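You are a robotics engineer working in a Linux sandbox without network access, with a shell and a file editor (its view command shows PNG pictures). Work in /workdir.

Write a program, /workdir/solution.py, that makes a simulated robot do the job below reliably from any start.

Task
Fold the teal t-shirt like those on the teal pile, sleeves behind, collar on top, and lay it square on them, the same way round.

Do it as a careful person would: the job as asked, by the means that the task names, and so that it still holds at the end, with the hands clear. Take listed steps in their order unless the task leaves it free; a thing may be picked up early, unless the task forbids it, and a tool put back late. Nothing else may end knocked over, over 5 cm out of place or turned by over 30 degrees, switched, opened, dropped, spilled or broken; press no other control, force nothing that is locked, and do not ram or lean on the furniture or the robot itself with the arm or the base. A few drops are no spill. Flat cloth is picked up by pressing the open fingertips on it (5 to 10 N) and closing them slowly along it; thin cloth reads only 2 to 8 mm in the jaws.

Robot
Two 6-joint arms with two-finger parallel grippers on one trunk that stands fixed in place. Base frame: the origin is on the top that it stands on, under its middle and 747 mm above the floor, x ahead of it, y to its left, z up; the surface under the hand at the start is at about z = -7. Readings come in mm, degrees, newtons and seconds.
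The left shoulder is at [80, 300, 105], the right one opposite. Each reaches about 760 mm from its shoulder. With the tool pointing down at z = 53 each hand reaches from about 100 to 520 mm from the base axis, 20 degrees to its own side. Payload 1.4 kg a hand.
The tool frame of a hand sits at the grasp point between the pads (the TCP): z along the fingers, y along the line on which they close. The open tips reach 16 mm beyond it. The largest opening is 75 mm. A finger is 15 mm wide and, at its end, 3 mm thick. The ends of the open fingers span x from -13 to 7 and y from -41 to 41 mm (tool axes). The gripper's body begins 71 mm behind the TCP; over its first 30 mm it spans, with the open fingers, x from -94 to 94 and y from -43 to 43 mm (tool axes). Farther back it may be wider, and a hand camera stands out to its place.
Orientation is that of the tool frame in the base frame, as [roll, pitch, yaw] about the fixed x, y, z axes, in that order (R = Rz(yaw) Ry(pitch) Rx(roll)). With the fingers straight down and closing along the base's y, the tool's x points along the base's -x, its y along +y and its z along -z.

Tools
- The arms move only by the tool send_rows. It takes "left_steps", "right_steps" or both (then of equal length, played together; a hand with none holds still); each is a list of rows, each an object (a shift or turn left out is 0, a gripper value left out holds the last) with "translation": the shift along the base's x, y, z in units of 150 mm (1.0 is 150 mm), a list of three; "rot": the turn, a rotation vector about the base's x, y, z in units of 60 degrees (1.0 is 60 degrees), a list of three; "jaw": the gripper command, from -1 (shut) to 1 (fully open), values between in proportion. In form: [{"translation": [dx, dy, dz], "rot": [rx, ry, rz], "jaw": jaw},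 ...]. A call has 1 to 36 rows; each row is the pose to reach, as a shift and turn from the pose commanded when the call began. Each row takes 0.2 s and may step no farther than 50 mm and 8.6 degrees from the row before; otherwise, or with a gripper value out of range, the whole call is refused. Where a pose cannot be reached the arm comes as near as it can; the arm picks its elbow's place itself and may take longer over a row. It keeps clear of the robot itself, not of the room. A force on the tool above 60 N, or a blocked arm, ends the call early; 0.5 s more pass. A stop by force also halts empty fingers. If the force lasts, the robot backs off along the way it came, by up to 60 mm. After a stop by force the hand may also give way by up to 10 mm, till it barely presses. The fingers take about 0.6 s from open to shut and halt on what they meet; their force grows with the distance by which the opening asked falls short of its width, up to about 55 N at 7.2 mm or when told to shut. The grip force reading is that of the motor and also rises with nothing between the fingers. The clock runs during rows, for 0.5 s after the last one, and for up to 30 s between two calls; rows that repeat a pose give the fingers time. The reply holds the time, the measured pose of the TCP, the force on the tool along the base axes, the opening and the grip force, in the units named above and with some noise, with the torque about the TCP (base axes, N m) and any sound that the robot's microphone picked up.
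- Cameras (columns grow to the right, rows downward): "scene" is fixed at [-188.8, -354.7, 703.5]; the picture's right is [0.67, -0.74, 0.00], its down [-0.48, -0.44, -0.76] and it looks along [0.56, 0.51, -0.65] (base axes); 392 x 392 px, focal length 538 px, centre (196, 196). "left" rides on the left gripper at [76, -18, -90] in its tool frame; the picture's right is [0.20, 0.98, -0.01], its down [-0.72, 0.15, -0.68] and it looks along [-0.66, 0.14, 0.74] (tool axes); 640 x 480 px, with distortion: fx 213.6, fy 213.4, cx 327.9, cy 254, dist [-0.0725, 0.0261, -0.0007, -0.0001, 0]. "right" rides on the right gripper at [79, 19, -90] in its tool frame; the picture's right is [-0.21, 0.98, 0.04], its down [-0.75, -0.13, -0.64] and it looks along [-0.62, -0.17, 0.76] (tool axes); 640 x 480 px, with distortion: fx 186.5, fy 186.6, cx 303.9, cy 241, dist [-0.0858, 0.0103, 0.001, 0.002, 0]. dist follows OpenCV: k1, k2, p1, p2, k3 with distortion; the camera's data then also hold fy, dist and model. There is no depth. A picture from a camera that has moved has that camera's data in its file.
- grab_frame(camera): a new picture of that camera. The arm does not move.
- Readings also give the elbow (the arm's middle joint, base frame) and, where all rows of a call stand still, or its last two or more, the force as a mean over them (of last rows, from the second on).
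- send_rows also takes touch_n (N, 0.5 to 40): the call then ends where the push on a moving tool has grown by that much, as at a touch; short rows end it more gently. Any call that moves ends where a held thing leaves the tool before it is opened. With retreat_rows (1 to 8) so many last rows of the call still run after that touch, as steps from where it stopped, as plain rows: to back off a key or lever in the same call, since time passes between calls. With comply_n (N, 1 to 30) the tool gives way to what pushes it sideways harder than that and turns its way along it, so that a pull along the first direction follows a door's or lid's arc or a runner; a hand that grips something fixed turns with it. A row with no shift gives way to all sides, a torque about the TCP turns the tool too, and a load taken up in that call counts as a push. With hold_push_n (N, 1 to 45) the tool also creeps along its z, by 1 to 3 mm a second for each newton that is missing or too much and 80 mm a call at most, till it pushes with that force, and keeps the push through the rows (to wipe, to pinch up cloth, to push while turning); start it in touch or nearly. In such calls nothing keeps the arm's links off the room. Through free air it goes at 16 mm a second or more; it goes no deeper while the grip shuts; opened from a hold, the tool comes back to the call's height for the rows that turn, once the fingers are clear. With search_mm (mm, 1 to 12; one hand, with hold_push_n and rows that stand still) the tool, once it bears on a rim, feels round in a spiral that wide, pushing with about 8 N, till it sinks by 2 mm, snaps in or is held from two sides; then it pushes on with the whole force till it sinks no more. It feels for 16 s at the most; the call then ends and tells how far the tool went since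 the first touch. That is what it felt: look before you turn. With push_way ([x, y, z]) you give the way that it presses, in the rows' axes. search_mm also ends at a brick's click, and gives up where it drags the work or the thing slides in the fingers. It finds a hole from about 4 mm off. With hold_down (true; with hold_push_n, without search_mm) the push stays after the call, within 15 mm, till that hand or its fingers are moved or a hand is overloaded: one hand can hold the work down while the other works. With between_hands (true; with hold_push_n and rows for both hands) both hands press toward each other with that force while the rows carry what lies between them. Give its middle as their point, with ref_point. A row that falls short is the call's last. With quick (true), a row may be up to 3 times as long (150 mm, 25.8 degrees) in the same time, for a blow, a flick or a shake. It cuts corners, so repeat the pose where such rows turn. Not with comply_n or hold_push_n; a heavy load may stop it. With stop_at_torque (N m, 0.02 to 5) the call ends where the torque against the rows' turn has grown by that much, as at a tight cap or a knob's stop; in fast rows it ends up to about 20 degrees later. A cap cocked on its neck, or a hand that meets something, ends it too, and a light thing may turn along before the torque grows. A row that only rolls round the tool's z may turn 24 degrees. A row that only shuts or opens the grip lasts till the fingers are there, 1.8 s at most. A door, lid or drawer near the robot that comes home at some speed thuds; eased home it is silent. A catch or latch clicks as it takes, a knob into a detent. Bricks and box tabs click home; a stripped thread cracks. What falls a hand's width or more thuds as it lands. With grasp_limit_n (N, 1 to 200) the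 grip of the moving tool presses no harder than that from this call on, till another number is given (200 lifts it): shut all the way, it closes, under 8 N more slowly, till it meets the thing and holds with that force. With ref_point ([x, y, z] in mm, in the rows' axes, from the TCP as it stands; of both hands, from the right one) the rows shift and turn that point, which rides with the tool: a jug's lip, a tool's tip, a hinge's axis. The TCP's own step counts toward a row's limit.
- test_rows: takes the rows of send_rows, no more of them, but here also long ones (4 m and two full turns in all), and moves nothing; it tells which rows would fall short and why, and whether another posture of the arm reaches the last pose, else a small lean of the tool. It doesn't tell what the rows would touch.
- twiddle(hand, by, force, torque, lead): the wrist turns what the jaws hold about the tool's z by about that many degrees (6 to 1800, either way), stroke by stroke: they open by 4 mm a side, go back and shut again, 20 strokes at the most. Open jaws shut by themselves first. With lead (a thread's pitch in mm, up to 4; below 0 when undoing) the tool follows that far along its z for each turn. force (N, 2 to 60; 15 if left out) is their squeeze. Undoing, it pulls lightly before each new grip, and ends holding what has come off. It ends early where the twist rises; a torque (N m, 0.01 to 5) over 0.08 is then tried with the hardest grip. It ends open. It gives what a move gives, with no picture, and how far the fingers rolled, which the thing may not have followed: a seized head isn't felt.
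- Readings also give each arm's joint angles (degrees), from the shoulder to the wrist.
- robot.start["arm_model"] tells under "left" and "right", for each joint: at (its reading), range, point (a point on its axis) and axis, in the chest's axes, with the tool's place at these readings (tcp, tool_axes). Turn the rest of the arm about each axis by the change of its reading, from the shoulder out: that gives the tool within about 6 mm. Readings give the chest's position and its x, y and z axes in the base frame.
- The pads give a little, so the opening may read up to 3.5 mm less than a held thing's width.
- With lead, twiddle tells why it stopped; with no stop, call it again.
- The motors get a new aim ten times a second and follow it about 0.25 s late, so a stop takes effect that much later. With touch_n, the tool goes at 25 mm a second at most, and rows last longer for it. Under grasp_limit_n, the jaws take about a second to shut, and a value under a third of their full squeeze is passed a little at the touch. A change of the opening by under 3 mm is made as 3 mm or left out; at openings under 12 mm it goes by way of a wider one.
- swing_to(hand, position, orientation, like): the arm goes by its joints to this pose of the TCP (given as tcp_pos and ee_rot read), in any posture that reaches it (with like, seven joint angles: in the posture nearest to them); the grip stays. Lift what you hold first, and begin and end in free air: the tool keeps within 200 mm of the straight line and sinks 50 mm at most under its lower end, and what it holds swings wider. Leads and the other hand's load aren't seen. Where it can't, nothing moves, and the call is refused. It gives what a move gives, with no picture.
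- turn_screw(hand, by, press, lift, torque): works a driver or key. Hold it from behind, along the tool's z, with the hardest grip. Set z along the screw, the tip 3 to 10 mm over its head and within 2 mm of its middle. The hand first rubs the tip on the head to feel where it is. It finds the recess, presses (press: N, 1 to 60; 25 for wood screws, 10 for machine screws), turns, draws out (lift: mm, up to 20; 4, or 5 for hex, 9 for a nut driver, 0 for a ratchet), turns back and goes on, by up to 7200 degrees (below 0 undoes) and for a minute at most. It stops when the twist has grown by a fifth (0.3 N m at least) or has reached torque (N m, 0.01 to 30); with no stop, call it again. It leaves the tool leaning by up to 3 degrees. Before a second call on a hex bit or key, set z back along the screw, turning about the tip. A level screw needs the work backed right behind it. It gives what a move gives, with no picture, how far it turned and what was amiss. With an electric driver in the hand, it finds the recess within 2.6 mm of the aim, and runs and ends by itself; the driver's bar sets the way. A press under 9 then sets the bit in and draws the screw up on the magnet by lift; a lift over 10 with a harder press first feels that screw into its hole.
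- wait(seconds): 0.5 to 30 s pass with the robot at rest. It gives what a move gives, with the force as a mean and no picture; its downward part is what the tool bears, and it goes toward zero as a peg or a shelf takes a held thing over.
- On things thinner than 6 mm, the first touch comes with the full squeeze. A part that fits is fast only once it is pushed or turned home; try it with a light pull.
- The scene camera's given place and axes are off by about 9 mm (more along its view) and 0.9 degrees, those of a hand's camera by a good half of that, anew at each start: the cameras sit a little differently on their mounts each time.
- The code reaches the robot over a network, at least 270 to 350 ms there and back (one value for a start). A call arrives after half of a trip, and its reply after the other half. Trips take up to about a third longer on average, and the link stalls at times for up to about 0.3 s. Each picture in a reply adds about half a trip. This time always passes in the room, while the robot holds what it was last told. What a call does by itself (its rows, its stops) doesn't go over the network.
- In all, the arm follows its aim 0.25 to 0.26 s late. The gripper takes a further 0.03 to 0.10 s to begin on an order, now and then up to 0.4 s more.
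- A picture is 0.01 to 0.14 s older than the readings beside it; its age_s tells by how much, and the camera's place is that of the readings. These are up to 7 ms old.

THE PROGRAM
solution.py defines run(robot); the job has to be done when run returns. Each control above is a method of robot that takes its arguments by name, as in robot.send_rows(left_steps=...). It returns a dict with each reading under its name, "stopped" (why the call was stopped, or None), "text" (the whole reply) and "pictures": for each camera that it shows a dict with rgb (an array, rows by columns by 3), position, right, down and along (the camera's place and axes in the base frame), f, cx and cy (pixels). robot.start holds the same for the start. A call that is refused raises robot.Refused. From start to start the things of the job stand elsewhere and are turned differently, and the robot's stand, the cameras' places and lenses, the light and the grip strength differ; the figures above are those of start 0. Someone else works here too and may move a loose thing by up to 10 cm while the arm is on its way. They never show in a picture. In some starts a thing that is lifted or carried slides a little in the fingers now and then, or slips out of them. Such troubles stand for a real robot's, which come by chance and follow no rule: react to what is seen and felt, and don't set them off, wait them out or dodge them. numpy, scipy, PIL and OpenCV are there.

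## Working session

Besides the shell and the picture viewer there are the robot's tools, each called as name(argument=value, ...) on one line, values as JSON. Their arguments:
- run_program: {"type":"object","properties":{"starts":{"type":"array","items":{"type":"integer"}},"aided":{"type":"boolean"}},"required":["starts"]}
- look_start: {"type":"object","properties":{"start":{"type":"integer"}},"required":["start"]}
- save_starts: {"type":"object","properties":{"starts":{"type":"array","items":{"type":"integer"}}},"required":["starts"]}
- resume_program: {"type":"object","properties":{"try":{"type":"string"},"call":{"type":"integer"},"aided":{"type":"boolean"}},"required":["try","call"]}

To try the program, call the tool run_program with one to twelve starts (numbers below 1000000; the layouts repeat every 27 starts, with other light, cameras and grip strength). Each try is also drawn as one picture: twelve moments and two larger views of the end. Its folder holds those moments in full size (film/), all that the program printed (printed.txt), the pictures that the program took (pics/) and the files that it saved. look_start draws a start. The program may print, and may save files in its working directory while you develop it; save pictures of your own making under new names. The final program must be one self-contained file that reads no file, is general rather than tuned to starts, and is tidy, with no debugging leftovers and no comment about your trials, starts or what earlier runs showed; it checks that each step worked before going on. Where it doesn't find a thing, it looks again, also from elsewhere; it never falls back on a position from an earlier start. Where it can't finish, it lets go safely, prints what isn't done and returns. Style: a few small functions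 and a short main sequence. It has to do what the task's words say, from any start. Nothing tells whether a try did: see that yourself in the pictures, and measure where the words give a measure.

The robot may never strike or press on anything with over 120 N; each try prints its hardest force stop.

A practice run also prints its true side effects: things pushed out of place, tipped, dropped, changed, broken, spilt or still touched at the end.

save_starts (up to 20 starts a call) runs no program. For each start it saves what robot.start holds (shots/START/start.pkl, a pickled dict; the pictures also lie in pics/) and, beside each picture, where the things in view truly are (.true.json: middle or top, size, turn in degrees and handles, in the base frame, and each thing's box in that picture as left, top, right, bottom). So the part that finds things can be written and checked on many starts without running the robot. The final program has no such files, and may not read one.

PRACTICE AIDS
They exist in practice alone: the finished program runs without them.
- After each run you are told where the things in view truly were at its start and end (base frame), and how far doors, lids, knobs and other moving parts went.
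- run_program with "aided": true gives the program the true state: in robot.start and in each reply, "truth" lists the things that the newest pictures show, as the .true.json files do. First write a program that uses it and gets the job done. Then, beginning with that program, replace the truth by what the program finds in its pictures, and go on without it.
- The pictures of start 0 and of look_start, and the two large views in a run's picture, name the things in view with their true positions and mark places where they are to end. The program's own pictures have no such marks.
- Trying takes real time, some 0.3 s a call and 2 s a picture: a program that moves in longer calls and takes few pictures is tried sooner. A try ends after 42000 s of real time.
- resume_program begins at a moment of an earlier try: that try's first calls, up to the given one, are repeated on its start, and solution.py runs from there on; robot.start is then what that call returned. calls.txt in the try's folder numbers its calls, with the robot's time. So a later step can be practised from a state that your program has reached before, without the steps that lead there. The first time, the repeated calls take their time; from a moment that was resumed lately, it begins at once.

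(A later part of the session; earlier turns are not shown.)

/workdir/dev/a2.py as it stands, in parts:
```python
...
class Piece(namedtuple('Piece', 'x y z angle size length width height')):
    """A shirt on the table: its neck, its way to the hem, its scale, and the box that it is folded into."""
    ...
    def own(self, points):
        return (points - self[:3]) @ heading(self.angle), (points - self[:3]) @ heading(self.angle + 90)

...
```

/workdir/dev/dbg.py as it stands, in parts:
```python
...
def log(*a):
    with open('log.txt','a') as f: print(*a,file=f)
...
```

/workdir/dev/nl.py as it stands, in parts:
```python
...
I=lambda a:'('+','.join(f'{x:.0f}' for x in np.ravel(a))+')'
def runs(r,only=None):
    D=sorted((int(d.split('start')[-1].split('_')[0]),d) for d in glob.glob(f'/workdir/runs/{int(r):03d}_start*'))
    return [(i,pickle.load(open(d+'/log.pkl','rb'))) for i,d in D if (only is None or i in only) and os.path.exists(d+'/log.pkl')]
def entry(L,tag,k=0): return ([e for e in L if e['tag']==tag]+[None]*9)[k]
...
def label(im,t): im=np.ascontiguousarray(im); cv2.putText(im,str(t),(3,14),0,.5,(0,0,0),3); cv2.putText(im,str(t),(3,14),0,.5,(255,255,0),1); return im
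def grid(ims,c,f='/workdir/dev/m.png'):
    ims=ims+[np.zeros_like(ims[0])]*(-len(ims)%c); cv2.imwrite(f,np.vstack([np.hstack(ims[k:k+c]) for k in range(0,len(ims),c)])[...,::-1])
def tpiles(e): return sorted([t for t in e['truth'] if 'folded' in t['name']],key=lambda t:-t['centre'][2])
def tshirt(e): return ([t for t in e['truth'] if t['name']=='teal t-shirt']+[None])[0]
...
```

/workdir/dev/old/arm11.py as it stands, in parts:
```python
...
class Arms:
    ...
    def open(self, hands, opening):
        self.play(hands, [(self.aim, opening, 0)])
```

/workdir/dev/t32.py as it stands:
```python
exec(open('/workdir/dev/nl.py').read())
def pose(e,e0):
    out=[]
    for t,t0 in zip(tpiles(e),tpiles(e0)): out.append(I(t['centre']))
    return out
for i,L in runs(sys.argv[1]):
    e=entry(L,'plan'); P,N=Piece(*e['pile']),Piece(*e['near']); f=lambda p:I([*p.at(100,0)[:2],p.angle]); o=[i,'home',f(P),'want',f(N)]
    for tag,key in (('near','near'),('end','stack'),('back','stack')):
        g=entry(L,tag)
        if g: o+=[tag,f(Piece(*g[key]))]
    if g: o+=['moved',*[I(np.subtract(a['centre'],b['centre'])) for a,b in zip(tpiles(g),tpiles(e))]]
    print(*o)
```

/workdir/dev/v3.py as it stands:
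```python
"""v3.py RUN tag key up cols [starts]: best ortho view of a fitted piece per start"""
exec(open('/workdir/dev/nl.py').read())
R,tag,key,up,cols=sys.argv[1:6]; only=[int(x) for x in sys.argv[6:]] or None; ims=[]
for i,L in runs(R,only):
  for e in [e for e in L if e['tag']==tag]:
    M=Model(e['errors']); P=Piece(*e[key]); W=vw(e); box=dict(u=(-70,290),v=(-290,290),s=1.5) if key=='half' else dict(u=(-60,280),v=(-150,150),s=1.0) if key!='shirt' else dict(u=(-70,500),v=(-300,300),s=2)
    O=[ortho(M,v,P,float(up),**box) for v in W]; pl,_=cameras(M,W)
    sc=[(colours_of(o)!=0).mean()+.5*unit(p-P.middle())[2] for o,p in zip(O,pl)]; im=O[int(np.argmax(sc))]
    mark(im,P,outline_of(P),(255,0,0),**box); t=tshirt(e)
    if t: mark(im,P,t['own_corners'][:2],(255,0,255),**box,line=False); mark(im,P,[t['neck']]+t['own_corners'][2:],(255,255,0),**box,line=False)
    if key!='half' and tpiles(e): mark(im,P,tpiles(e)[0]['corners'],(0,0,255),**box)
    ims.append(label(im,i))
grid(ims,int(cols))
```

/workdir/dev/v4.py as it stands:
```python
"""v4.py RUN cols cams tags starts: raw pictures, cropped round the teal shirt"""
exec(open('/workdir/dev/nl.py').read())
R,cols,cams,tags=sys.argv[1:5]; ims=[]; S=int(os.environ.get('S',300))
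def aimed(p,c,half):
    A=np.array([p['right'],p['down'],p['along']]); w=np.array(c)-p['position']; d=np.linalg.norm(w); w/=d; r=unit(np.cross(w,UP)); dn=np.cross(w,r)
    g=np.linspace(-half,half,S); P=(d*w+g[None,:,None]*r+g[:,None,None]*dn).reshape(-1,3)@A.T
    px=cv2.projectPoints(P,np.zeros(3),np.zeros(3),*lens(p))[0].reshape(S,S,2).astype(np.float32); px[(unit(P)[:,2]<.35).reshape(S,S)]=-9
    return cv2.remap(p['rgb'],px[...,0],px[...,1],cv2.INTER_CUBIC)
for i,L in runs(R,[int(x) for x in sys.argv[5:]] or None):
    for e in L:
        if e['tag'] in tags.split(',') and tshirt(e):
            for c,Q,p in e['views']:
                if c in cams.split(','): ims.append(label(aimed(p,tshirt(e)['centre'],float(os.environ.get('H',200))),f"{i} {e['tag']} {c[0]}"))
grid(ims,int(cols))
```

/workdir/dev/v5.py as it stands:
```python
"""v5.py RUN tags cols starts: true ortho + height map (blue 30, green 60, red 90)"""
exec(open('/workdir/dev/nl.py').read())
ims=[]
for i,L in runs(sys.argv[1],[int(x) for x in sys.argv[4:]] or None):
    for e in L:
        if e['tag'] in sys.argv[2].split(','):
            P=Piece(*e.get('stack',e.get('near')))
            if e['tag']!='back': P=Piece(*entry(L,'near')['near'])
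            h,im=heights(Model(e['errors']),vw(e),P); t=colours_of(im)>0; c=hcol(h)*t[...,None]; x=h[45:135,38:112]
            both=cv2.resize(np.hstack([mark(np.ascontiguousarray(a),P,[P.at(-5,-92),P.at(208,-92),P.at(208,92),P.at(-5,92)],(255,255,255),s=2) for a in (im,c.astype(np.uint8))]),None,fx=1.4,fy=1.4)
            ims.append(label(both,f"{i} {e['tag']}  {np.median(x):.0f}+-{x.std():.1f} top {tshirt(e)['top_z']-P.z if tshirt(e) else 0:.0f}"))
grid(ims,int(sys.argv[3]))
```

View /workdir/dev/m.png

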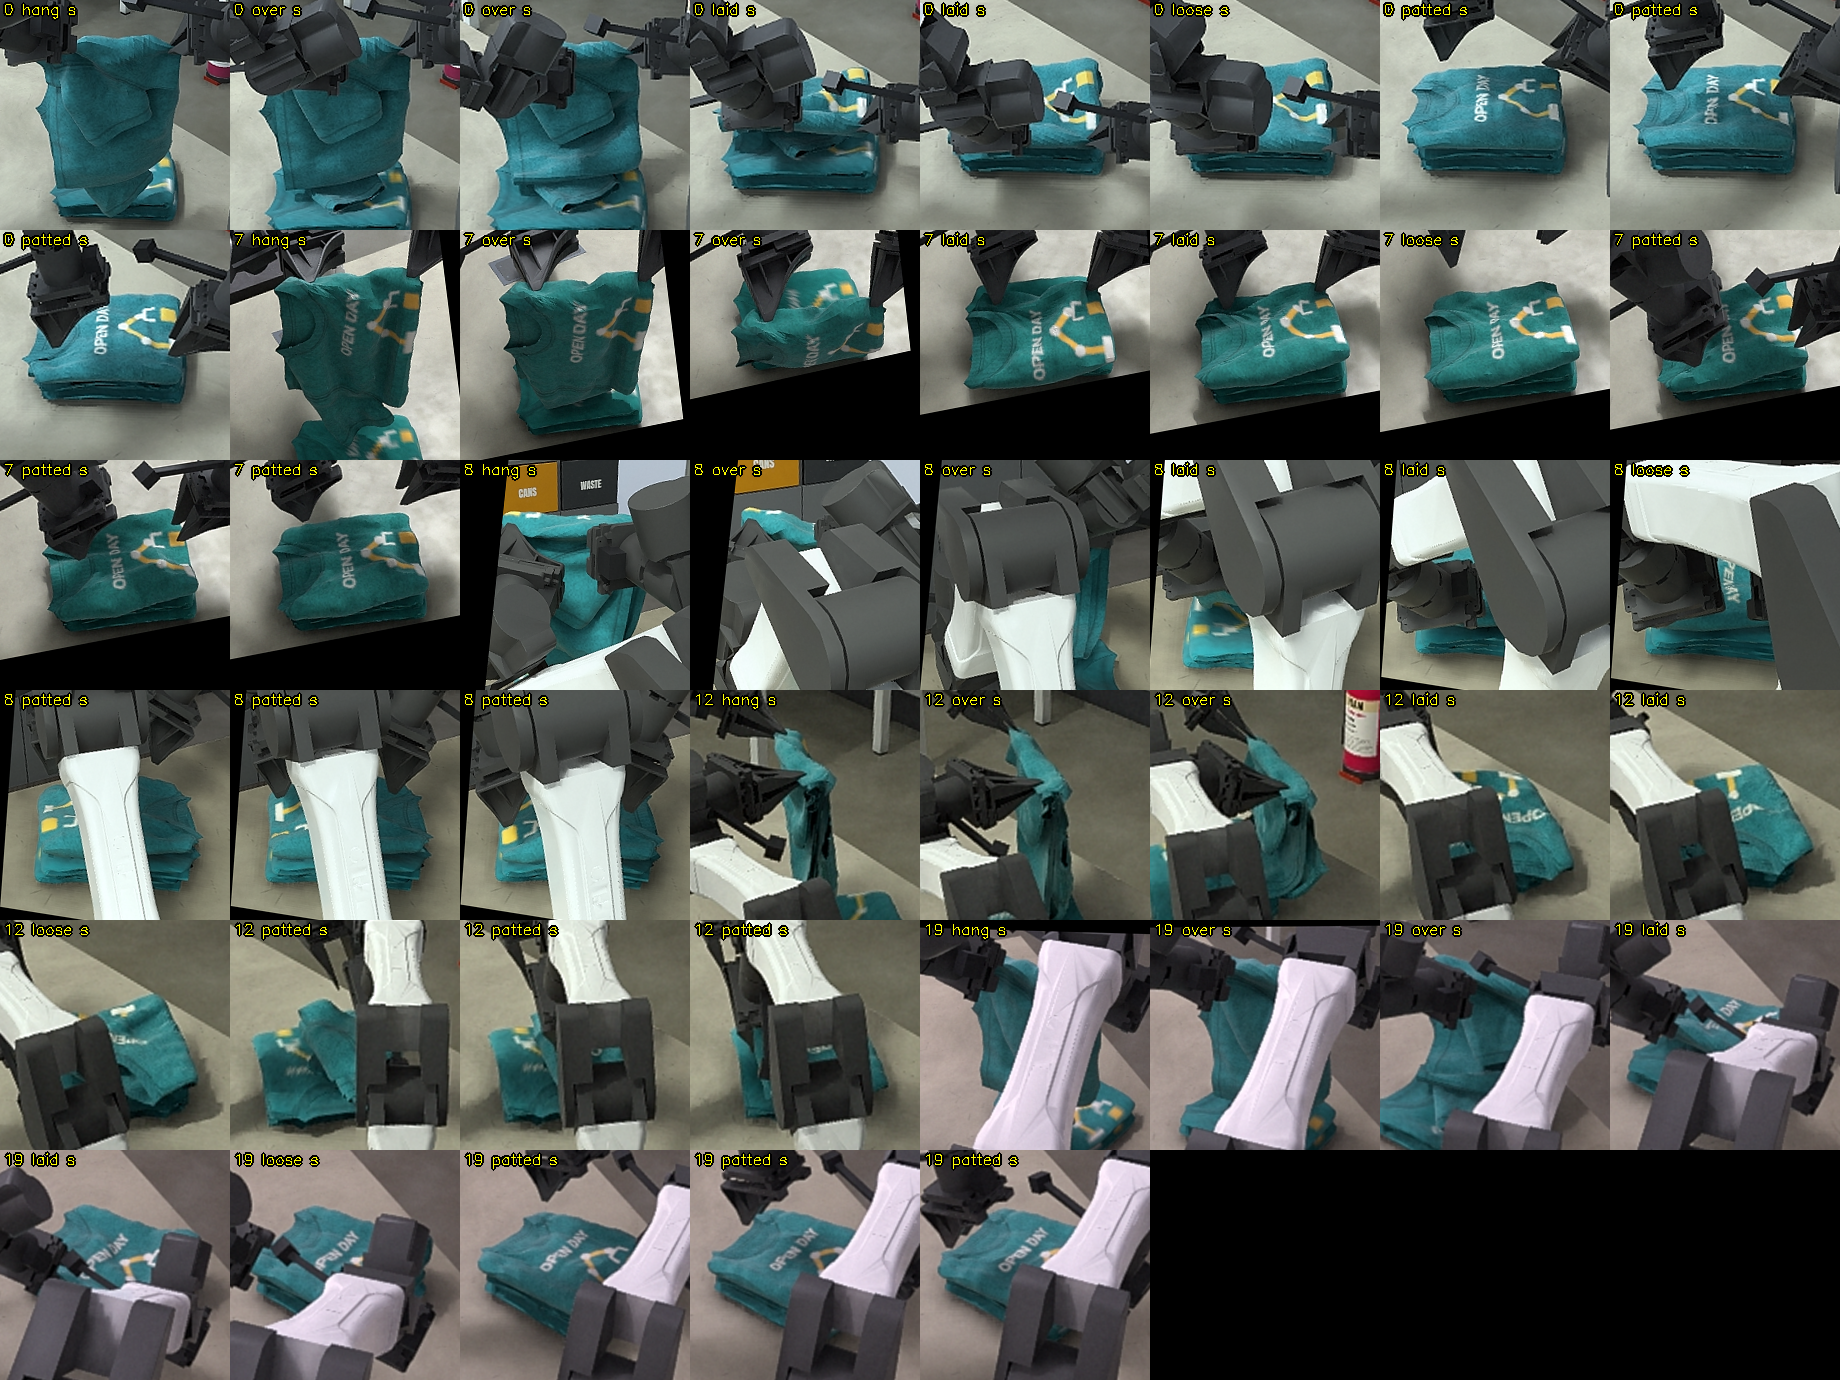

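```bash
cd /workdir; for s in 0 1 3 4 7 8 11 12 13 19 23 26; do echo -n "$s: "; grep -E "^(shut|up|hang|laid)" runs/020_start$s/log.txt | awk '{printf "%s %s/%s(%s,%s); ", $1,$12,$21,$10,$19}' | sed 's/hang\([^(]*\)([^)]*)/hang\1/;s/laid\([^(]*\)([^)]*)/laid\1/g;s/up\([^(]*\)([^)]*)/up\1/'; echo; done; cut -c1-200 runs/020_start12/log.txt;  cut -c1-200 runs/020_start0/log.txt
```

```text
0: shut 3.3/3.0(10.6,9.0); up 3.0/3.0; shut 6.3/5.4(14.1,13.4); hang 4.8/5.1; laid 4.5/5.1; laid 4.5/5.1; 
1: shut 3.5/4.1(7.5,9.2); up 3.5/3.8; shut 4.6/4.3(8.6,5.5); shut 3.8/4.3(13.2,7.9); shut 6.8/3.2(12.3,8.5); hang 3.5/3.0; laid 3.5/3.0; laid 3.5/3.0; 
3: shut 3.4/3.7(10.3,9.8); up 3.4/3.4; shut 5.1/4.8(9.9,15.4); shut 6.1/6.8(10.8,15.9); hang 4.4/6.1; laid 4.4/6.1; laid 4.4/6.1; 
4: shut 3.9/3.4(10.0,11.0); up 3.4/3.4; shut 5.0/4.0(16.2,7.9); shut 5.0/5.5(14.7,10.0); shut 4.3/5.1(12.4,5.5); hang 3.6/3.4; laid 3.4/3.4; laid 3.4/3.4; 
7: shut 3.9/4.6(9.8,12.6); up 3.6/4.3; shut 6.0/6.4(9.2,18.7); hang 4.4/4.7; laid 4.3/4.5; laid 4.3/4.5; 
8: shut 3.9/3.5(9.3,8.2); up 3.5/3.5; shut 4.7/5.5(10.9,12.6); shut 4.3/5.5(9.5,7.7); shut 5.1/5.5(11.3,9.8); hang 4.3/4.7; laid 3.9/4.3; laid 3.9/4.3; 
11: shut 4.0/3.6(10.9,9.7); up 3.6/3.6; shut 6.4/4.0(16.0,14.8); shut 6.4/6.0(10.4,13.2); hang 4.4/4.4; 
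12: shut 3.2/3.4(8.5,7.8); up 2.9/3.2; shut 6.8/6.7(13.0,11.1); hang 6.1/4.1; laid 5.9/3.8; laid 5.9/3.8; 
13: shut 3.8/3.6(10.7,9.1); up 3.6/3.4; shut 5.0/5.8(13.2,14.3); shut 6.5/5.8(10.4,10.1); hang 4.8/4.6; laid 4.8/3.8; laid 4.8/3.8; 
19: shut 3.5/3.9(8.8,9.0); up 3.5/3.5; shut 6.2/5.9(16.1,12.5); hang 4.7/4.7; laid 4.3/4.7; laid 4.3/4.7; 
23: shut 3.7/4.1(9.1,9.3); up 3.7/3.7; shut 3.0/8.1(15.0,14.0); shut 3.0/8.1(12.0,6.5); shut 3.7/8.1(15.1,7.7); hang 3.3/7.4; laid 3.3/7.0; laid 3.3/7.0; 
26: shut 3.5/3.5(11.0,10.1); up 3.2/3.5; shut 6.5/6.0(15.9,19.6); hang 5.0/3.8; laid 4.8/3.8; laid 4.8/3.8; 
variant 12 {'over': 18, 'F2': 10}
plan 140 shirt (137,-77,-2,3,1,433,600,2) pile (294,307,-2,14,1,212,184,38) near (384,90,-2,70,1,212,184,38) half (299,-173,-2,42,1,218,600,12) side (1)
shut 272 79.9 | l (344,74,1) err (-2,0,-1) Fz 8.5 gap 3.2 | r (360,-204,1) err (-1,2,-0) Fz 7.8 gap 3.4
up 560 87.5 | l (163,-97,238) err (2,2,1) Fz -6.5 gap 2.9 | r (360,-316,238) err (-5,-0,-2) Fz -5.0 gap 3.2
half 891 half (305,-175,-2,44,1,218,600,7) sure (97)
slid 917 126.1 | l (423,172,36) err (-1,8,-12) Fz 0.1 gap 75.1 | r (384,-267,223) err (2,-1,-1) Fz 1.8 gap 75.1
near 956 near (362,104,-2,60,1,212,184,38) sure (97)
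shut 1282 160.2 | l (381,30,3) err (3,-3,-2) Fz 13.0 gap 6.8 | r (267,-77,0) err (0,2,3) Fz 11.1 gap 6.7
hang 1919 170.5 | l (383,318,346) err (-3,-1,-7) Fz 1.2 gap 6.1 | r (305,185,346) err (-1,-1,2) Fz -3.3 gap 4.1
over 2101 175.3 | l (474,265,283) err (1,-0,3) Fz -5.4 gap 6.1 | r (397,132,283) err (1,0,-1) Fz 1.6 gap 4.1
over 2254 179.7 | l (554,218,194) err (-3,-1,-2) Fz -1.0 gap 6.1 | r (476,85,194) err (0,3,5) Fz -0.7 gap 4.1
laid 2751 185.5 | l (439,286,88) err (1,-0,-2) Fz -0.4 gap 5.9 | r (361,152,88) err (-1,1,-7) Fz -1.0 gap 3.8
laid 3108 189.0 | l (396,311,51) err (2,-1,2) Fz 0.1 gap 5.9 | r (325,173,51) err (0,1,13) Fz 1.4 gap 3.8
loose 3314 192.4 | l (357,333,111) err (3,3,4) Fz -2.2 gap 28.1 | r (286,196,111) err (2,-0,-12) Fz 2.8 gap 27.7
pressed 3623 198.6 | l (522,237,40) err (-1,10,-5) Fz 0.4 gap 28.1 | r (445,103,40) err (6,3,-5) Fz 2.7 gap 30.4
patted 3746 200.9 | l (522,237,107) err (-2,4,-3) Fz -0.9 gap 31.0 | r (445,103,107) err (4,3,-10) Fz 0.6 gap 30.4
pressed 3983 205.6 | l (461,273,40) err (-0,6,-8) Fz 2.8 gap 31.0 | r (382,140,40) err (3,4,-2) Fz 7.8 gap 30.4
patted 4118 207.3 | l (460,273,107) err (-0,1,0) Fz 2.2 gap 31.0 | r (382,140,107) err (3,3,-9) Fz 2.7 gap 30.4
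pressed 4320 212.5 | l (405,305,40) err (3,10,-11) Fz 2.3 gap 31.0 | r (327,172,40) err (-1,2,-14) Fz 1.5 gap 30.4
patted 4380 214.2 | l (405,305,107) err (-0,7,0) Fz -2.0 gap 31.0 | r (327,172,107) err (1,3,-5) Fz 3.4 gap 30.4
end 4427 stack (396,75,-2,70,1,218,184,56) sure (73)
back 4724 stack (301,301,-2,4,1,218,184,55)
variant 0 {'side': -1, 'over': 5}
plan 254 shirt (115,-74,-7,1,1,439,600,2) pile (279,334,-7,-4,1,212,184,35) near (294,264,-7,-44,1,212,184,35) half (299,-10,-7,-56,1,218,600,12) side (-1)
shut 407 92.4 | l (327,72,-4) err (-2,-0,1) Fz 10.6 gap 3.3 | r (333,-211,-4) err (-2,2,2) Fz 9.0 gap 3.0
up 706 100.2 | l (395,115,233) err (-8,-0,-4) Fz -7.4 gap 3.0 | r (147,-52,233) err (4,-1,1) Fz -5.9 gap 3.0
half 1046 half (302,-12,-7,-57,1,218,600,7) sure (99)
slid 1082 134.6 | l (368,172,28) err (-1,11,-11) Fz 0.9 gap 74.4 | r (376,-265,209) err (2,-1,-2) Fz 1.7 gap 74.4
near 1173 near (298,265,-7,-48,1,212,184,35) sure (96)
shut 1377 171.2 | l (244,-99,-5) err (-1,-4,5) Fz 14.1 gap 6.3 | r (329,-229,-4) err (3,3,4) Fz 13.4 gap 5.4
hang 1722 177.8 | l (260,173,337) err (-4,1,-3) Fz 3.3 gap 4.8 | r (363,59,338) err (-4,2,-1) Fz -7.5 gap 5.1
over 1917 182.7 | l (336,243,277) err (2,-8,1) Fz 4.8 gap 4.8 | r (440,129,277) err (1,-3,-1) Fz -7.1 gap 5.1
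over 2048 187.2 | l (396,298,199) err (2,0,-2) Fz 2.7 gap 4.8 | r (500,184,199) err (-1,1,7) Fz -3.7 gap 5.1
laid 2240 192.5 | l (308,217,79) err (-1,1,3) Fz 1.4 gap 4.5 | r (412,103,80) err (1,2,-13) Fz -0.3 gap 5.1
laid 2456 196.4 | l (277,189,43) err (2,2,2) Fz 3.3 gap 4.5 | r (375,69,43) err (4,1,6) Fz -0.3 gap 5.1
loose 2622 200.3 | l (243,159,102) err (-3,-2,-2) Fz -2.4 gap 27.6 | r (341,39,103) err (0,-2,2) Fz -4.0 gap 28.2
pressed 2723 206.8 | l (379,282,32) err (-4,1,-6) Fz 5.3 gap 30.3 | r (482,167,31) err (3,-1,5) Fz 5.1 gap 30.9
patted 2844 209.0 | l (379,282,99) err (1,1,-3) Fz -3.0 gap 30.6 | r (482,168,98) err (0,1,-5) Fz -1.2 gap 31.2
pressed 2941 214.5 | l (326,234,32) err (-5,1,-6) Fz 5.3 gap 30.3 | r (429,120,31) err (0,-0,-3) Fz 2.5 gap 30.0
patted 3033 216.2 | l (326,234,99) err (2,-0,-2) Fz -3.6 gap 30.6 | r (430,120,98) err (0,1,-5) Fz -1.8 gap 30.3
pressed 3109 221.1 | l (279,191,31) err (-6,2,-6) Fz 5.6 gap 30.3 | r (383,77,32) err (-4,-7,-5) Fz 0.2 gap 30.3
patted 3196 222.8 | l (279,191,98) err (4,-1,1) Fz -3.3 gap 30.6 | r (383,77,99) err (-4,-5,-6) Fz 0.7 gap 30.3
end 3229 stack (309,279,-7,-48,1,218,184,60) sure (98)
back 3503 stack (274,301,-7,8,1,218,184,62)
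```

```bash
cd /workdir/dev; cat > v6.py <<'E'
"""v6.py RUN cols cams tags starts: whole raw pictures"""
exec(open('/workdir/dev/nl.py').read())
R,cols,cams,tags=sys.argv[1:5]; ims=[]; S=int(os.environ.get('S',400))
for i,L in runs(R,[int(x) for x in sys.argv[5:]] or None):
  for cam in cams.split(','):
    for e in L:
        if e['tag'] in tags.split(','):
            for c,Q,p in e['views']:
                if c==cam: ims.append(label(cv2.resize(p['rgb'],(S,S*3//4),interpolation=cv2.INTER_AREA),f"{i} {e['tag']} {c[0]}"))
grid(ims,int(cols))
E
S=300 OMP_NUM_THREADS=1 python v6.py 20 6 left,right laid,loose,patted 12 8 0
```

```text
(no output)
```

View /workdir/dev/m.png

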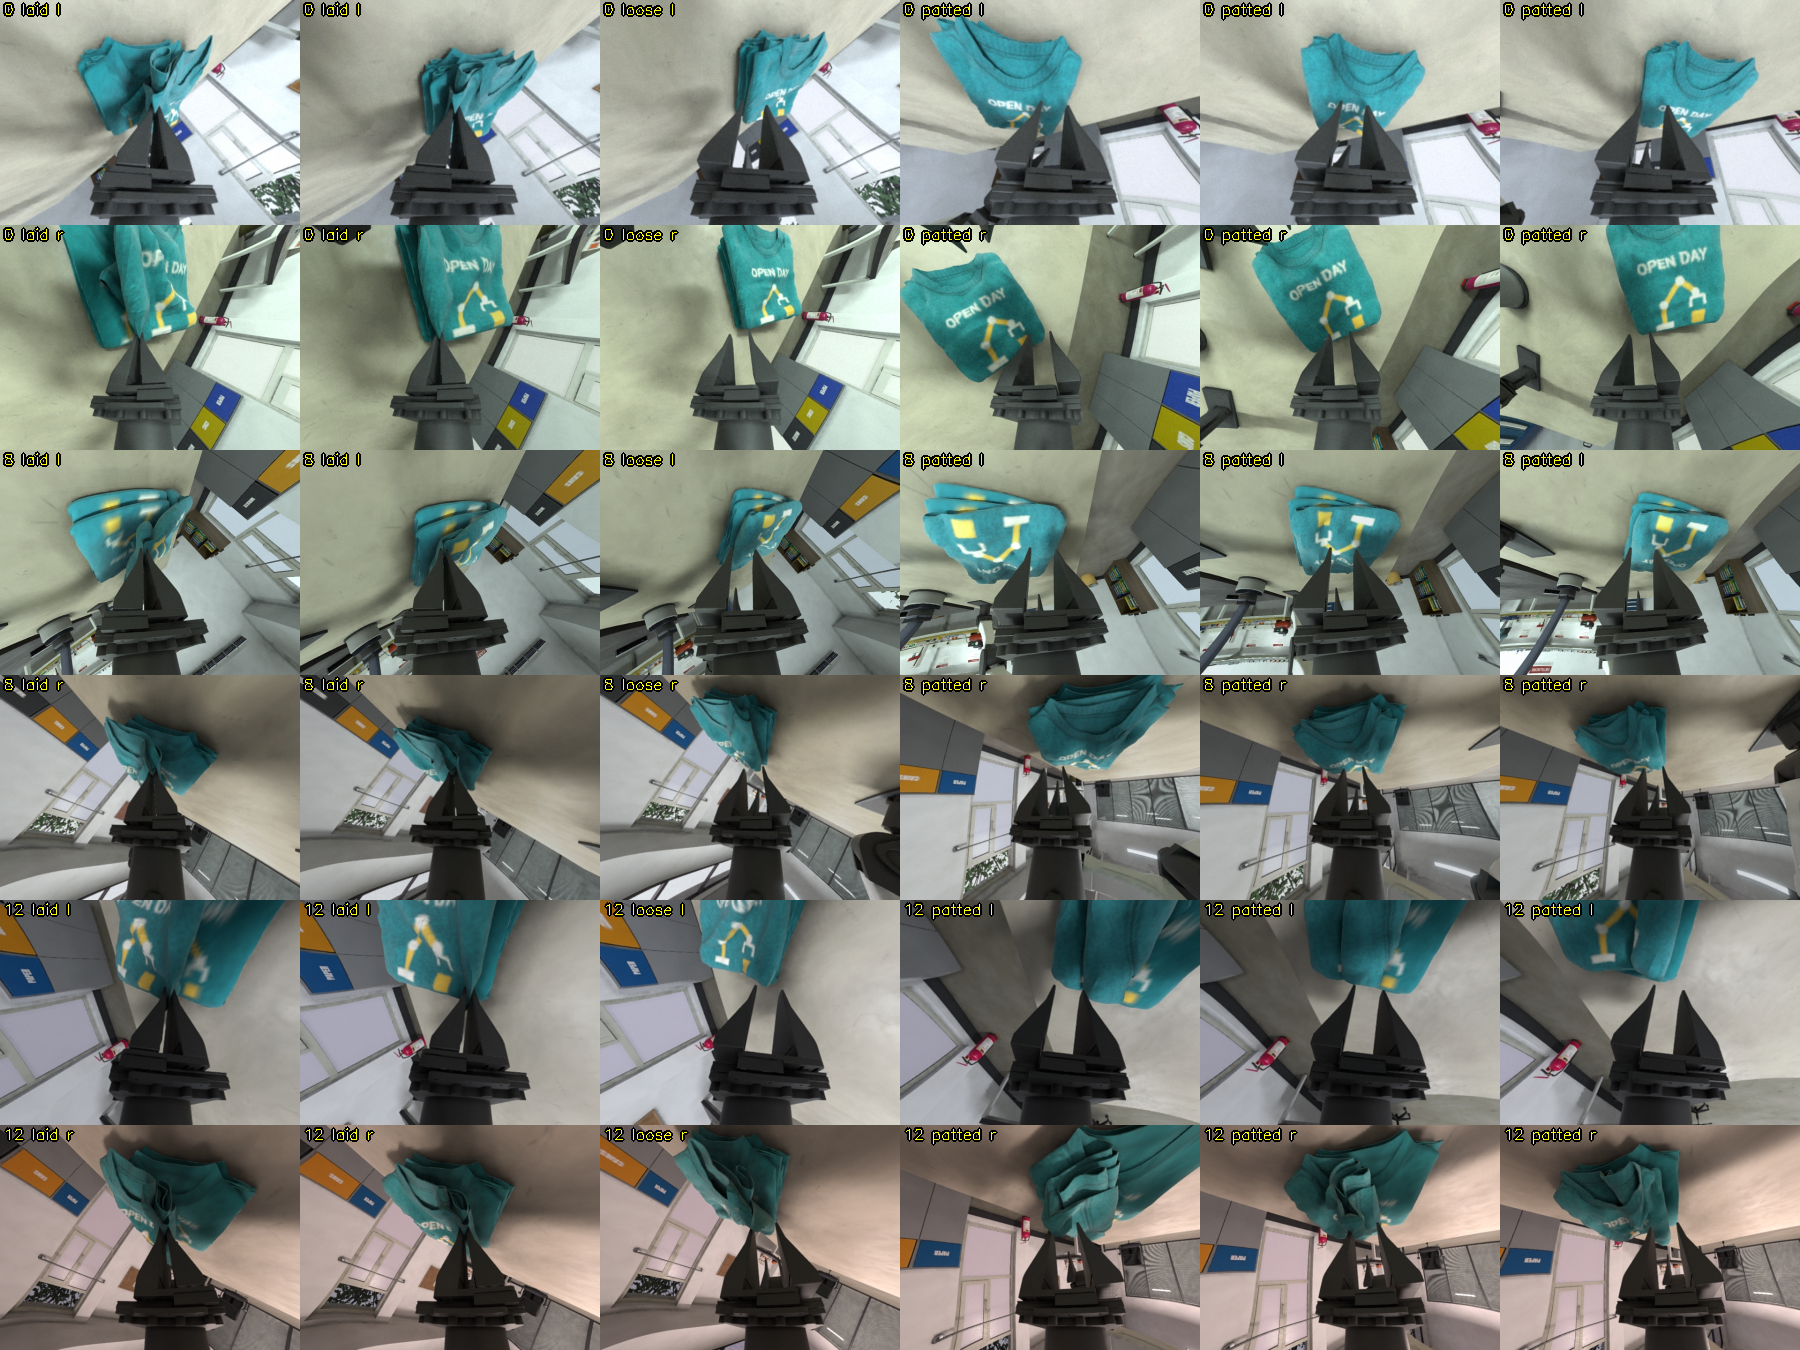

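```bash
cd /workdir/dev; cat > t38.py <<'E'
exec(open('/workdir/dev/nl.py').read())
for R in sys.argv[1:]:
  for i,L in runs(R):
    p=entry(L,'plan'); n=entry(L,'near')
    if not n: continue
    side=p['side'][0]; N=Piece(*n['near']); H=Piece(*entry(L,'half')['half'])
    txt=[l for l in open(glob.glob(f'/workdir/runs/{int(R):03d}_start{i}')[0]+'/log.txt') if l.split()[0] in('shut','hang')][1:]
    g=[[l.split()[11],l.split()[20]][::-int(side)] for l in txt]
    s=f"{R} {i} s{side:+.0f} collar {'>'.join(x[0] for x in g)} fold {'>'.join(x[1] for x in g)}".ljust(62)
    t=tshirt(entry(L,'half'))
    if t: c=np.array(t['own_corners'][:2]); s+=' hem u '+I(H.own(c)[0])+' v '+I(H.own(c)[1])
    for tag in ('hang','loose'):
        e=entry(L,tag); t=e and tshirt(e)
        if t:
            c=np.array(t['own_corners'][:2]); u,v=N.own(c); s+=f' | {tag} '+' '.join(I(x) for x in np.c_[u,v*side,c[:,2]-N.z][::int(side)])
    print(s)
E
OMP_NUM_THREADS=1 python t38.py 19 20;  S=250 H=190 OMP_NUM_THREADS=1 python v4.py 20 6 scene,left,right hang
```

```text
19 0 s-1 collar 6.3>4.2 fold 6.6>5.1                           hem u (1,8) v (-159,161) | hang (5,126,120) (-7,109,300)
19 1 s+1 collar 6.2>4.6 fold 5.9>5.4                           hem u (23,8) v (-169,157) | hang (48,108,105) (22,110,306)
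19 3 s-1 collar 4.4>5.4>4.4 fold 6.1>6.1>4.4                   hem u (-9,25) v (-152,165) | hang (42,139,83) (3,132,323)
19 4 s-1 collar 4.6>6.8>6.1 fold 6.0>5.2>4.6                   hem u (-6,-3) v (-153,167) | hang (-10,130,129) (-4,129,321)
19 5 s+1 collar 7.0>7.0>7.0>6.2 fold 4.6>4.0>4.0>3.6           hem u (-1,31) v (-51,85) | hang (36,128,152) (30,119,353)
19 9 s-1 collar 5.0>5.0>3.2 fold 4.3>6.3>4.9                   hem u (4,10) v (-145,170) | hang (41,141,106) (-3,126,294)
19 11 s-1 collar 4.0>4.4>7.2>6.4 fold 5.6>5.6>5.6>5.2          hem u (5,9) v (-159,160) | hang (3,147,128) (15,127,298)
19 12 s-1 collar 8.1>3.8 fold 6.8>6.1                          hem u (15,42) v (-162,141) | hang (49,141,100) (18,120,273)
19 13 s-1 collar 5.0>4.3 fold 7.2>6.7                          hem u (1,23) v (-145,169) | hang (19,127,109) (8,104,321)
19 19 s-1 collar 5.1>5.1>4.7 fold 3.9>5.1>4.7                  hem u (-5,16) v (-153,173) | hang (46,134,127) (3,117,315)Traceback (most recent call last):
  File "/workdir/dev/t38.py", line 7, in <module>
    txt=[l for l in open(glob.glob(f'/workdir/runs/{int(R):03d}_start{i}')[0]+'/log.txt') if l.split()[0] in('shut','hang')][1:]
                                                                                             ~~~~~~~~~^^^
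IndexError: list index out of range
```

View /workdir/dev/m.png

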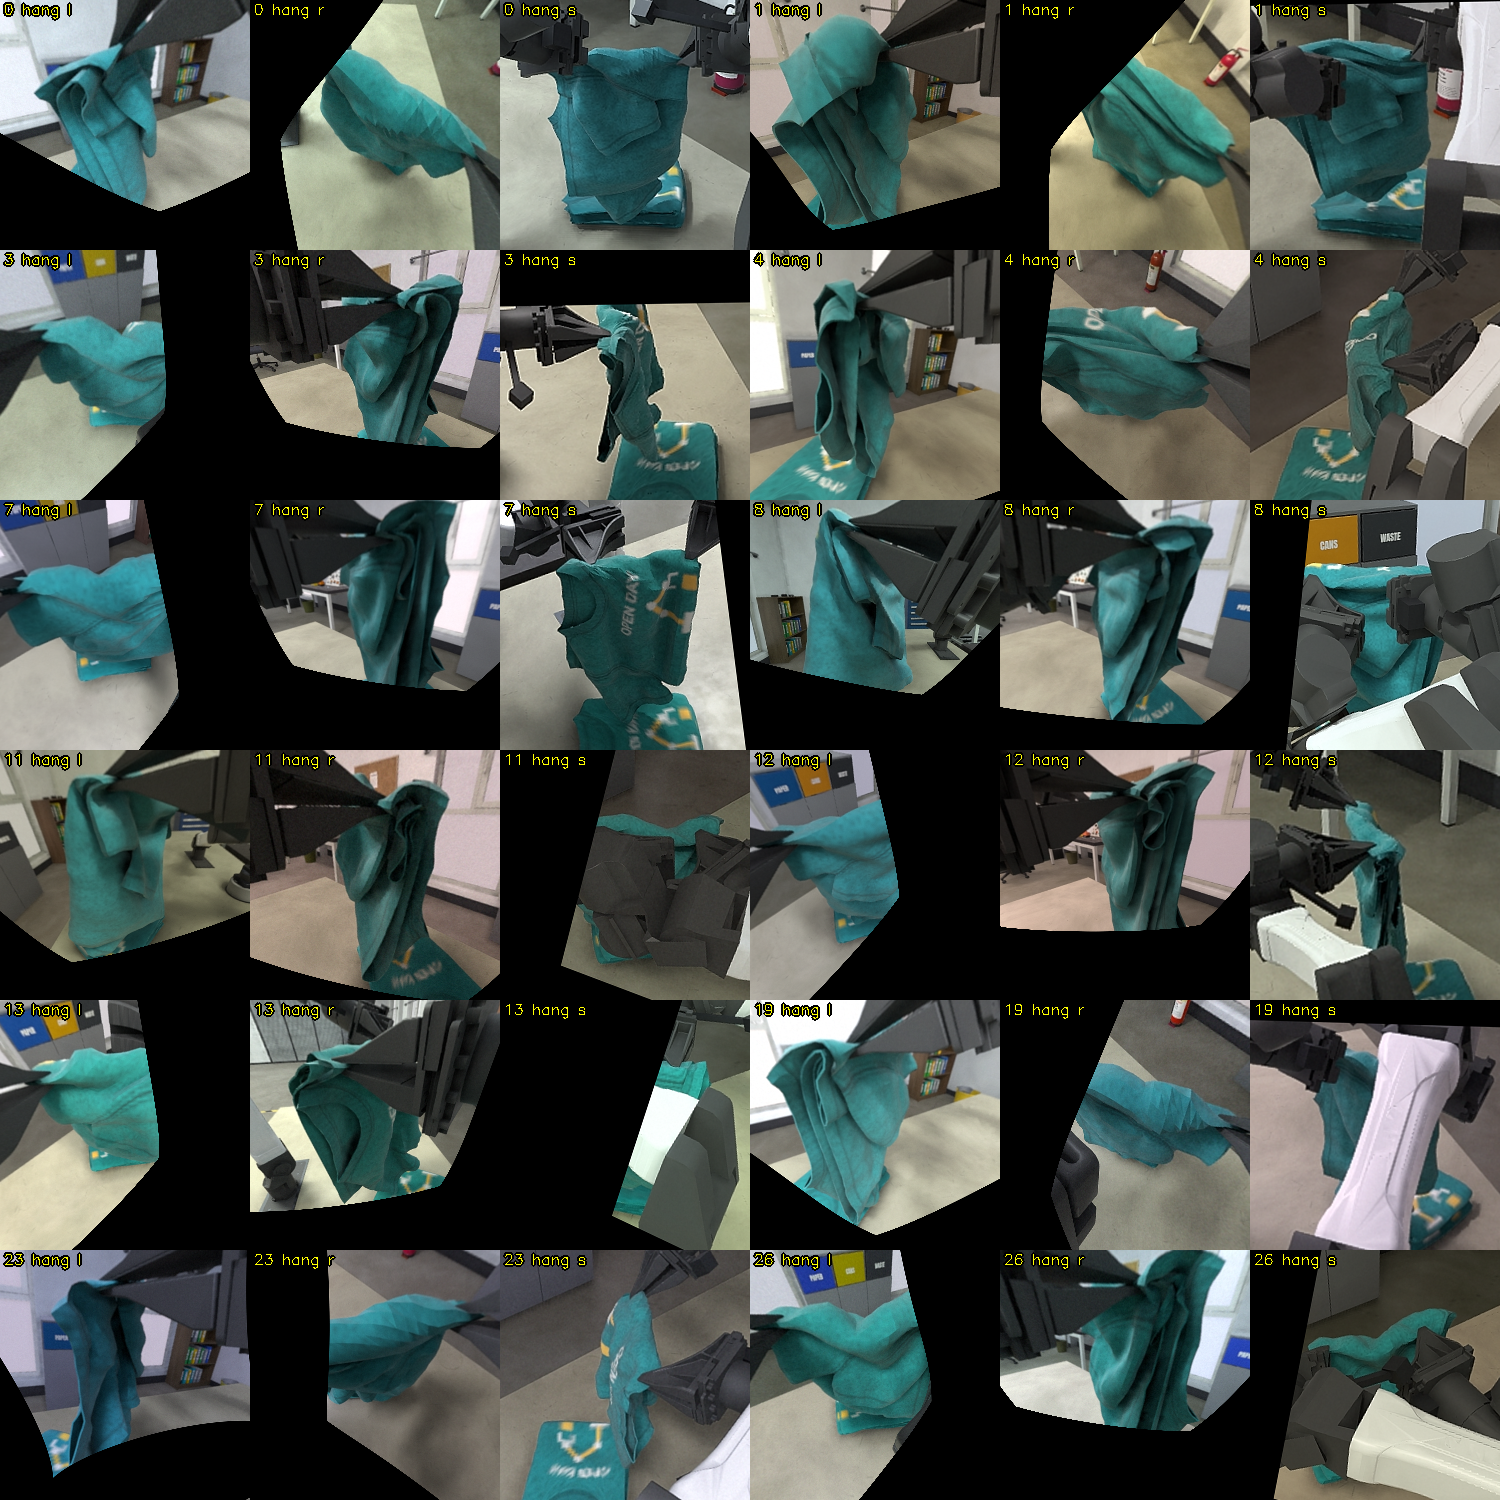

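```bash
cd /workdir/dev; sed -i "s/if l.split()\[0\] in('shut','hang')/if l[:4] in('shut','hang')/" t38.py; OMP_NUM_THREADS=1 python t38.py 19 20 | tail -14; OMP_NUM_THREADS=1 python v3.py 20 half half 8 4
```

```text
19 23 s+1 collar 4.8>5.9>4.8 fold 5.2>5.2>4.4                  hem u (18,10) v (-176,149) | hang (16,137,109) (29,128,300)
19 26 s+1 collar 6.5>6.5>6.5>4.8 fold 4.2>3.5>4.5>4.2          hem u (4,64) v (-120,142) | hang (23,108,148) (50,103,301)
20 0 s-1 collar 6.3>4.8 fold 5.4>5.1                           hem u (-4,1) v (-158,159) | hang (17,106,96) (14,79,271) | loose (25,0,39) (-6,7,46)
20 1 s-1 collar 4.6>3.8>6.8>3.5 fold 4.3>4.3>3.2>3.0           hem u (9,22) v (-155,169) | hang (39,114,100) (27,93,288) | loose (47,-3,37) (22,11,39)
20 3 s+1 collar 4.8>6.8>6.1 fold 5.1>6.1>4.4                   hem u (12,28) v (-162,156) | hang (33,108,100) (43,77,278) | loose (2,13,40) (29,7,47)
20 4 s-1 collar 5.0>5.0>4.3>3.6 fold 4.0>5.5>5.1>3.4           hem u (37,53) v (-159,151) | hang (76,96,113) (32,95,289) | loose (70,-13,33) (35,28,38)
20 7 s+1 collar 6.4>4.7 fold 6.0>4.4                           hem u (36,42) v (-132,174) | hang (-1,89,123) (23,83,287) | loose (9,2,39) (23,5,40)
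20 8 s+1 collar 5.5>5.5>5.5>4.7 fold 4.7>4.3>5.1>4.3           hem u (37,43) v (-161,152) | hang (45,93,129) (36,75,297) | loose (37,-34,36) (35,4,31)
20 11 s+1 collar 4.0>6.0>4.4 fold 6.4>6.4>4.4                  hem u (10,6) v (-167,156) | hang (76,85,84) (39,82,254)
20 12 s+1 collar 6.7>4.1 fold 6.8>6.1                          hem u (29,12) v (-177,147) | hang (31,83,99) (17,75,303) | loose (38,-15,35) (17,37,40)
20 13 s+1 collar 5.8>5.8>4.6 fold 5.0>6.5>4.8                  hem u (5,22) v (-147,163) | hang (23,127,107) (13,131,308) | loose (33,-28,30) (15,2,29)
20 19 s-1 collar 6.2>4.7 fold 5.9>4.7                          hem u (11,9) v (-161,160) | hang (19,96,95) (10,87,280) | loose (37,4,40) (10,8,41)
20 23 s-1 collar 3.0>3.0>3.7>3.3 fold 8.1>8.1>8.1>7.4          hem u (35,50) v (-25,169) | hang (124,89,47) (131,97,199) | loose (123,41,38) (116,-63,58)
20 26 s+1 collar 6.0>3.8 fold 6.5>5.0                          hem u (35,38) v (-157,163) | hang (23,98,106) (38,82,286) | loose (35,-20,40) (33,21,40)
```

View /workdir/dev/m.png

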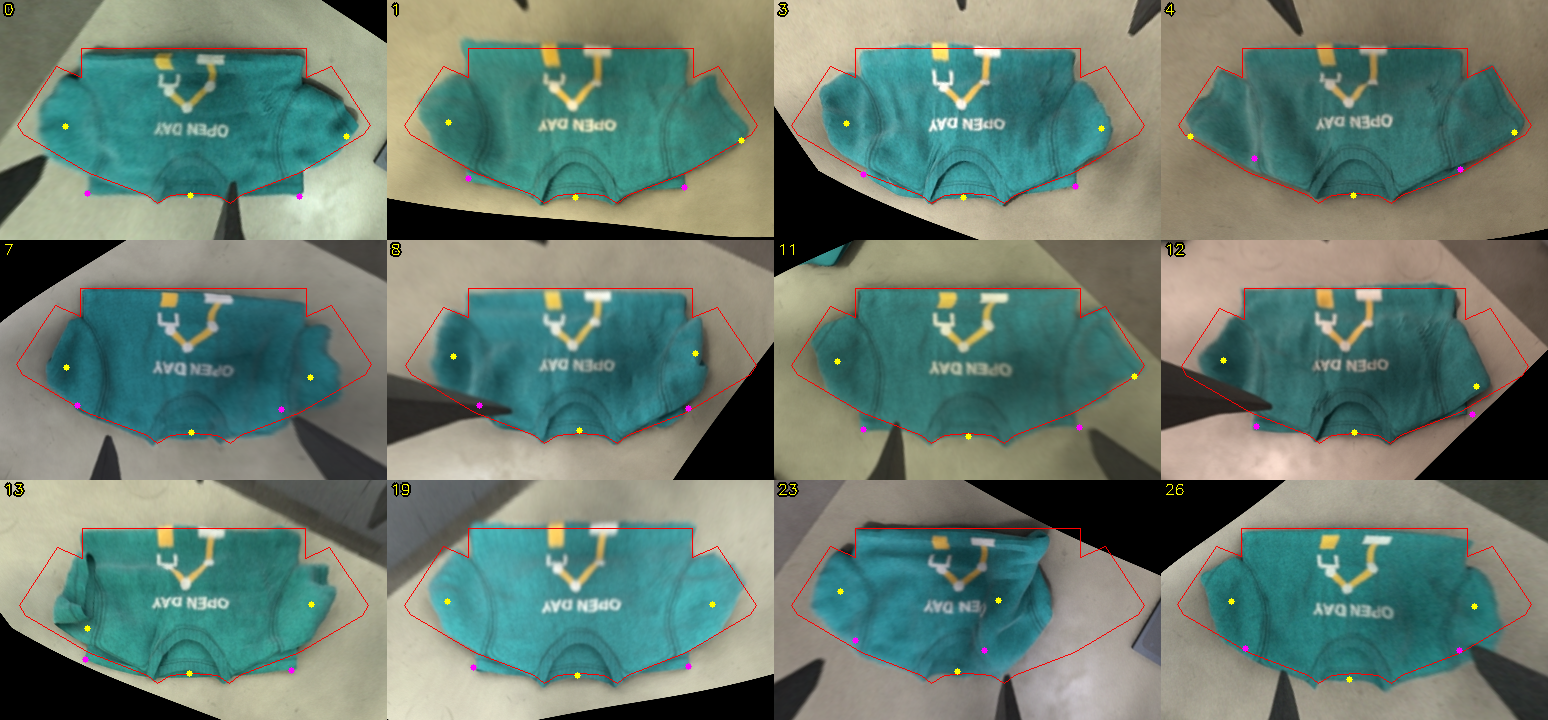

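```bash
cd /workdir/dev; cat > t39.py <<'E'
exec(open('/workdir/dev/nl.py').read())
for i,L in runs(sys.argv[1]):
    n=entry(L,'near')
    if not n: continue
    N=Piece(*n['near']); print(i,*[f"{e['tag'][:4]} {tshirt(e)['top_z']-N.z:.0f}/{tshirt(e)['centre'][2]-N.z:.0f}" for e in L if e['tag'] in ('loose','patted','end','back') and tshirt(e)])
print(tshirt(entry(runs(20,[0])[0][1],'end'))); print(tpiles(entry(runs(20,[0])[0][1],'end'))); print(tpiles(entry(runs(20,[0])[0][1],'plan')))
E
OMP_NUM_THREADS=1 python t39.py 20; sed -i '$d' t39.py; OMP_NUM_THREADS=1 python t32.py 20; OMP_NUM_THREADS=1 python v5.py 20 end,back 4 0 19 7 26 8 3
```

```text
0 loos 92/48 patt 65/43 patt 66/42 patt 67/41 end 67/41 back 67/41
1 loos 95/51 patt 80/49 patt 80/48 patt 77/48 end 77/48 back 83/48
3 loos 79/52 patt 72/47 patt 71/45 patt 71/45 end 71/45 back 73/45
4 loos 86/50 patt 83/46 patt 81/44 patt 75/43 end 75/43 back 76/43
7 loos 79/51 patt 68/46 patt 67/44 patt 67/42 end 67/42 back 67/43
8 loos 68/45 patt 67/41 patt 63/39 patt 58/37 end 58/37 back 59/38
11
12 loos 105/51 patt 98/48 patt 98/44 patt 82/41 end 82/41 back 71/40
13 loos 88/48 patt 67/44 patt 64/42 patt 64/41
19 loos 90/48 patt 62/43 patt 60/39 patt 55/38 end 55/38 back 56/39
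23 loos 78/49 patt 74/44 patt 70/43 patt 70/41 end 70/41 back 72/42
26 loos 69/49 patt 66/45 patt 64/42 patt 61/41 end 61/41 back 63/42
{'name': 'teal t-shirt', 'centre': [378.0, 194.0, 34.0], 'corners': [[373.0, 332.0, 28.0], [241.0, 205.0, 31.0], [381.0, 67.0, 30.0], [504.0, 172.0, 33.0]], 'top_z': 60.0, 'own_corners': [[290.0, 265.0, 26.0], [315.0, 246.0, 22.0], [322.0, 169.0, 28.0], [389.0, 252.0, 32.0]], 'lies_open': 0.27, 'neck': [304.0, 278.0, 30.0]}
[{'name': 'folded teal t-shirt', 'centre': [371.0, 195.0, 15.0], 'corners': [[381.0, 322.0, 15.0], [242.0, 199.0, 7.0], [398.0, 66.0, 10.0], [497.0, 158.0, 7.0]], 'top_z': 30.0}, {'name': 'folded teal t-shirt', 'centre': [372.0, 188.0, 0.0], 'corners': [[387.0, 316.0, 4.0], [248.0, 234.0, 4.0], [395.0, 58.0, 1.0], [501.0, 148.0, -6.0]], 'top_z': 11.0}]
[{'name': 'folded teal t-shirt', 'centre': [379.0, 332.0, 22.0], 'corners': [[498.0, 394.0, 24.0], [298.0, 432.0, 27.0], [283.0, 247.0, 29.0], [487.0, 255.0, 25.0]], 'top_z': 33.0}, {'name': 'folded teal t-shirt', 'centre': [385.0, 326.0, 2.0], 'corners': [[309.0, 429.0, 9.0], [286.0, 245.0, 10.0], [489.0, 244.0, 6.0], [506.0, 382.0, 5.0]], 'top_z': 12.0}]
0 home (379,327,-4) want (366,194,-44) near (365,191,-48) end (375,204,-48) back (373,315,8) moved (-3,-21,-7) (-3,-17,-2)
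1 home (387,408,-10) want (391,194,-44) near (398,198,-51) end (381,237,-57) back (351,403,-7) moved (-2,-14,-4) (-1,-12,-2)
3 home (425,490,25) want (418,184,70) near (421,178,74) end (429,176,74) back (457,436,-1) moved (31,-40,-8) (30,-44,-3)
4 home (322,420,-4) want (391,194,-44) near (393,191,-46) end (399,185,-46) back (342,362,18) moved (5,-48,-7) (5,-44,-2)
7 home (395,361,15) want (418,184,70) near (419,180,68) end (429,180,68) back (408,338,4) moved (10,-19,-7) (9,-19,-2)
8 home (421,403,4) want (418,184,70) near (416,181,71) end (428,182,74) back (441,389,-11) moved (15,-11,-7) (15,-11,-3)
11 home (417,248,10) want (418,184,70) near (415,181,62)
12 home (391,331,14) want (418,184,70) near (412,190,60) end (430,169,70) back (401,307,4) moved (13,-17,-7) (13,-16,-3)
13 home (390,348,-1) want (393,184,70) near (387,185,60)
19 home (371,423,-69) want (418,196,-69) near (416,194,-64) end (427,207,-63) back (396,412,-68) moved (14,-25,-9) (13,-22,-3)
23 home (452,401,-11) want (366,194,-44) near (364,190,-44) end (377,192,-44) back (462,408,-3) moved (-2,-2,-7) (-1,1,-2)
26 home (418,433,65) want (418,184,70) near (415,180,73) end (428,180,74) back (441,434,59) moved (12,4,-7) (13,6,-2)
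```

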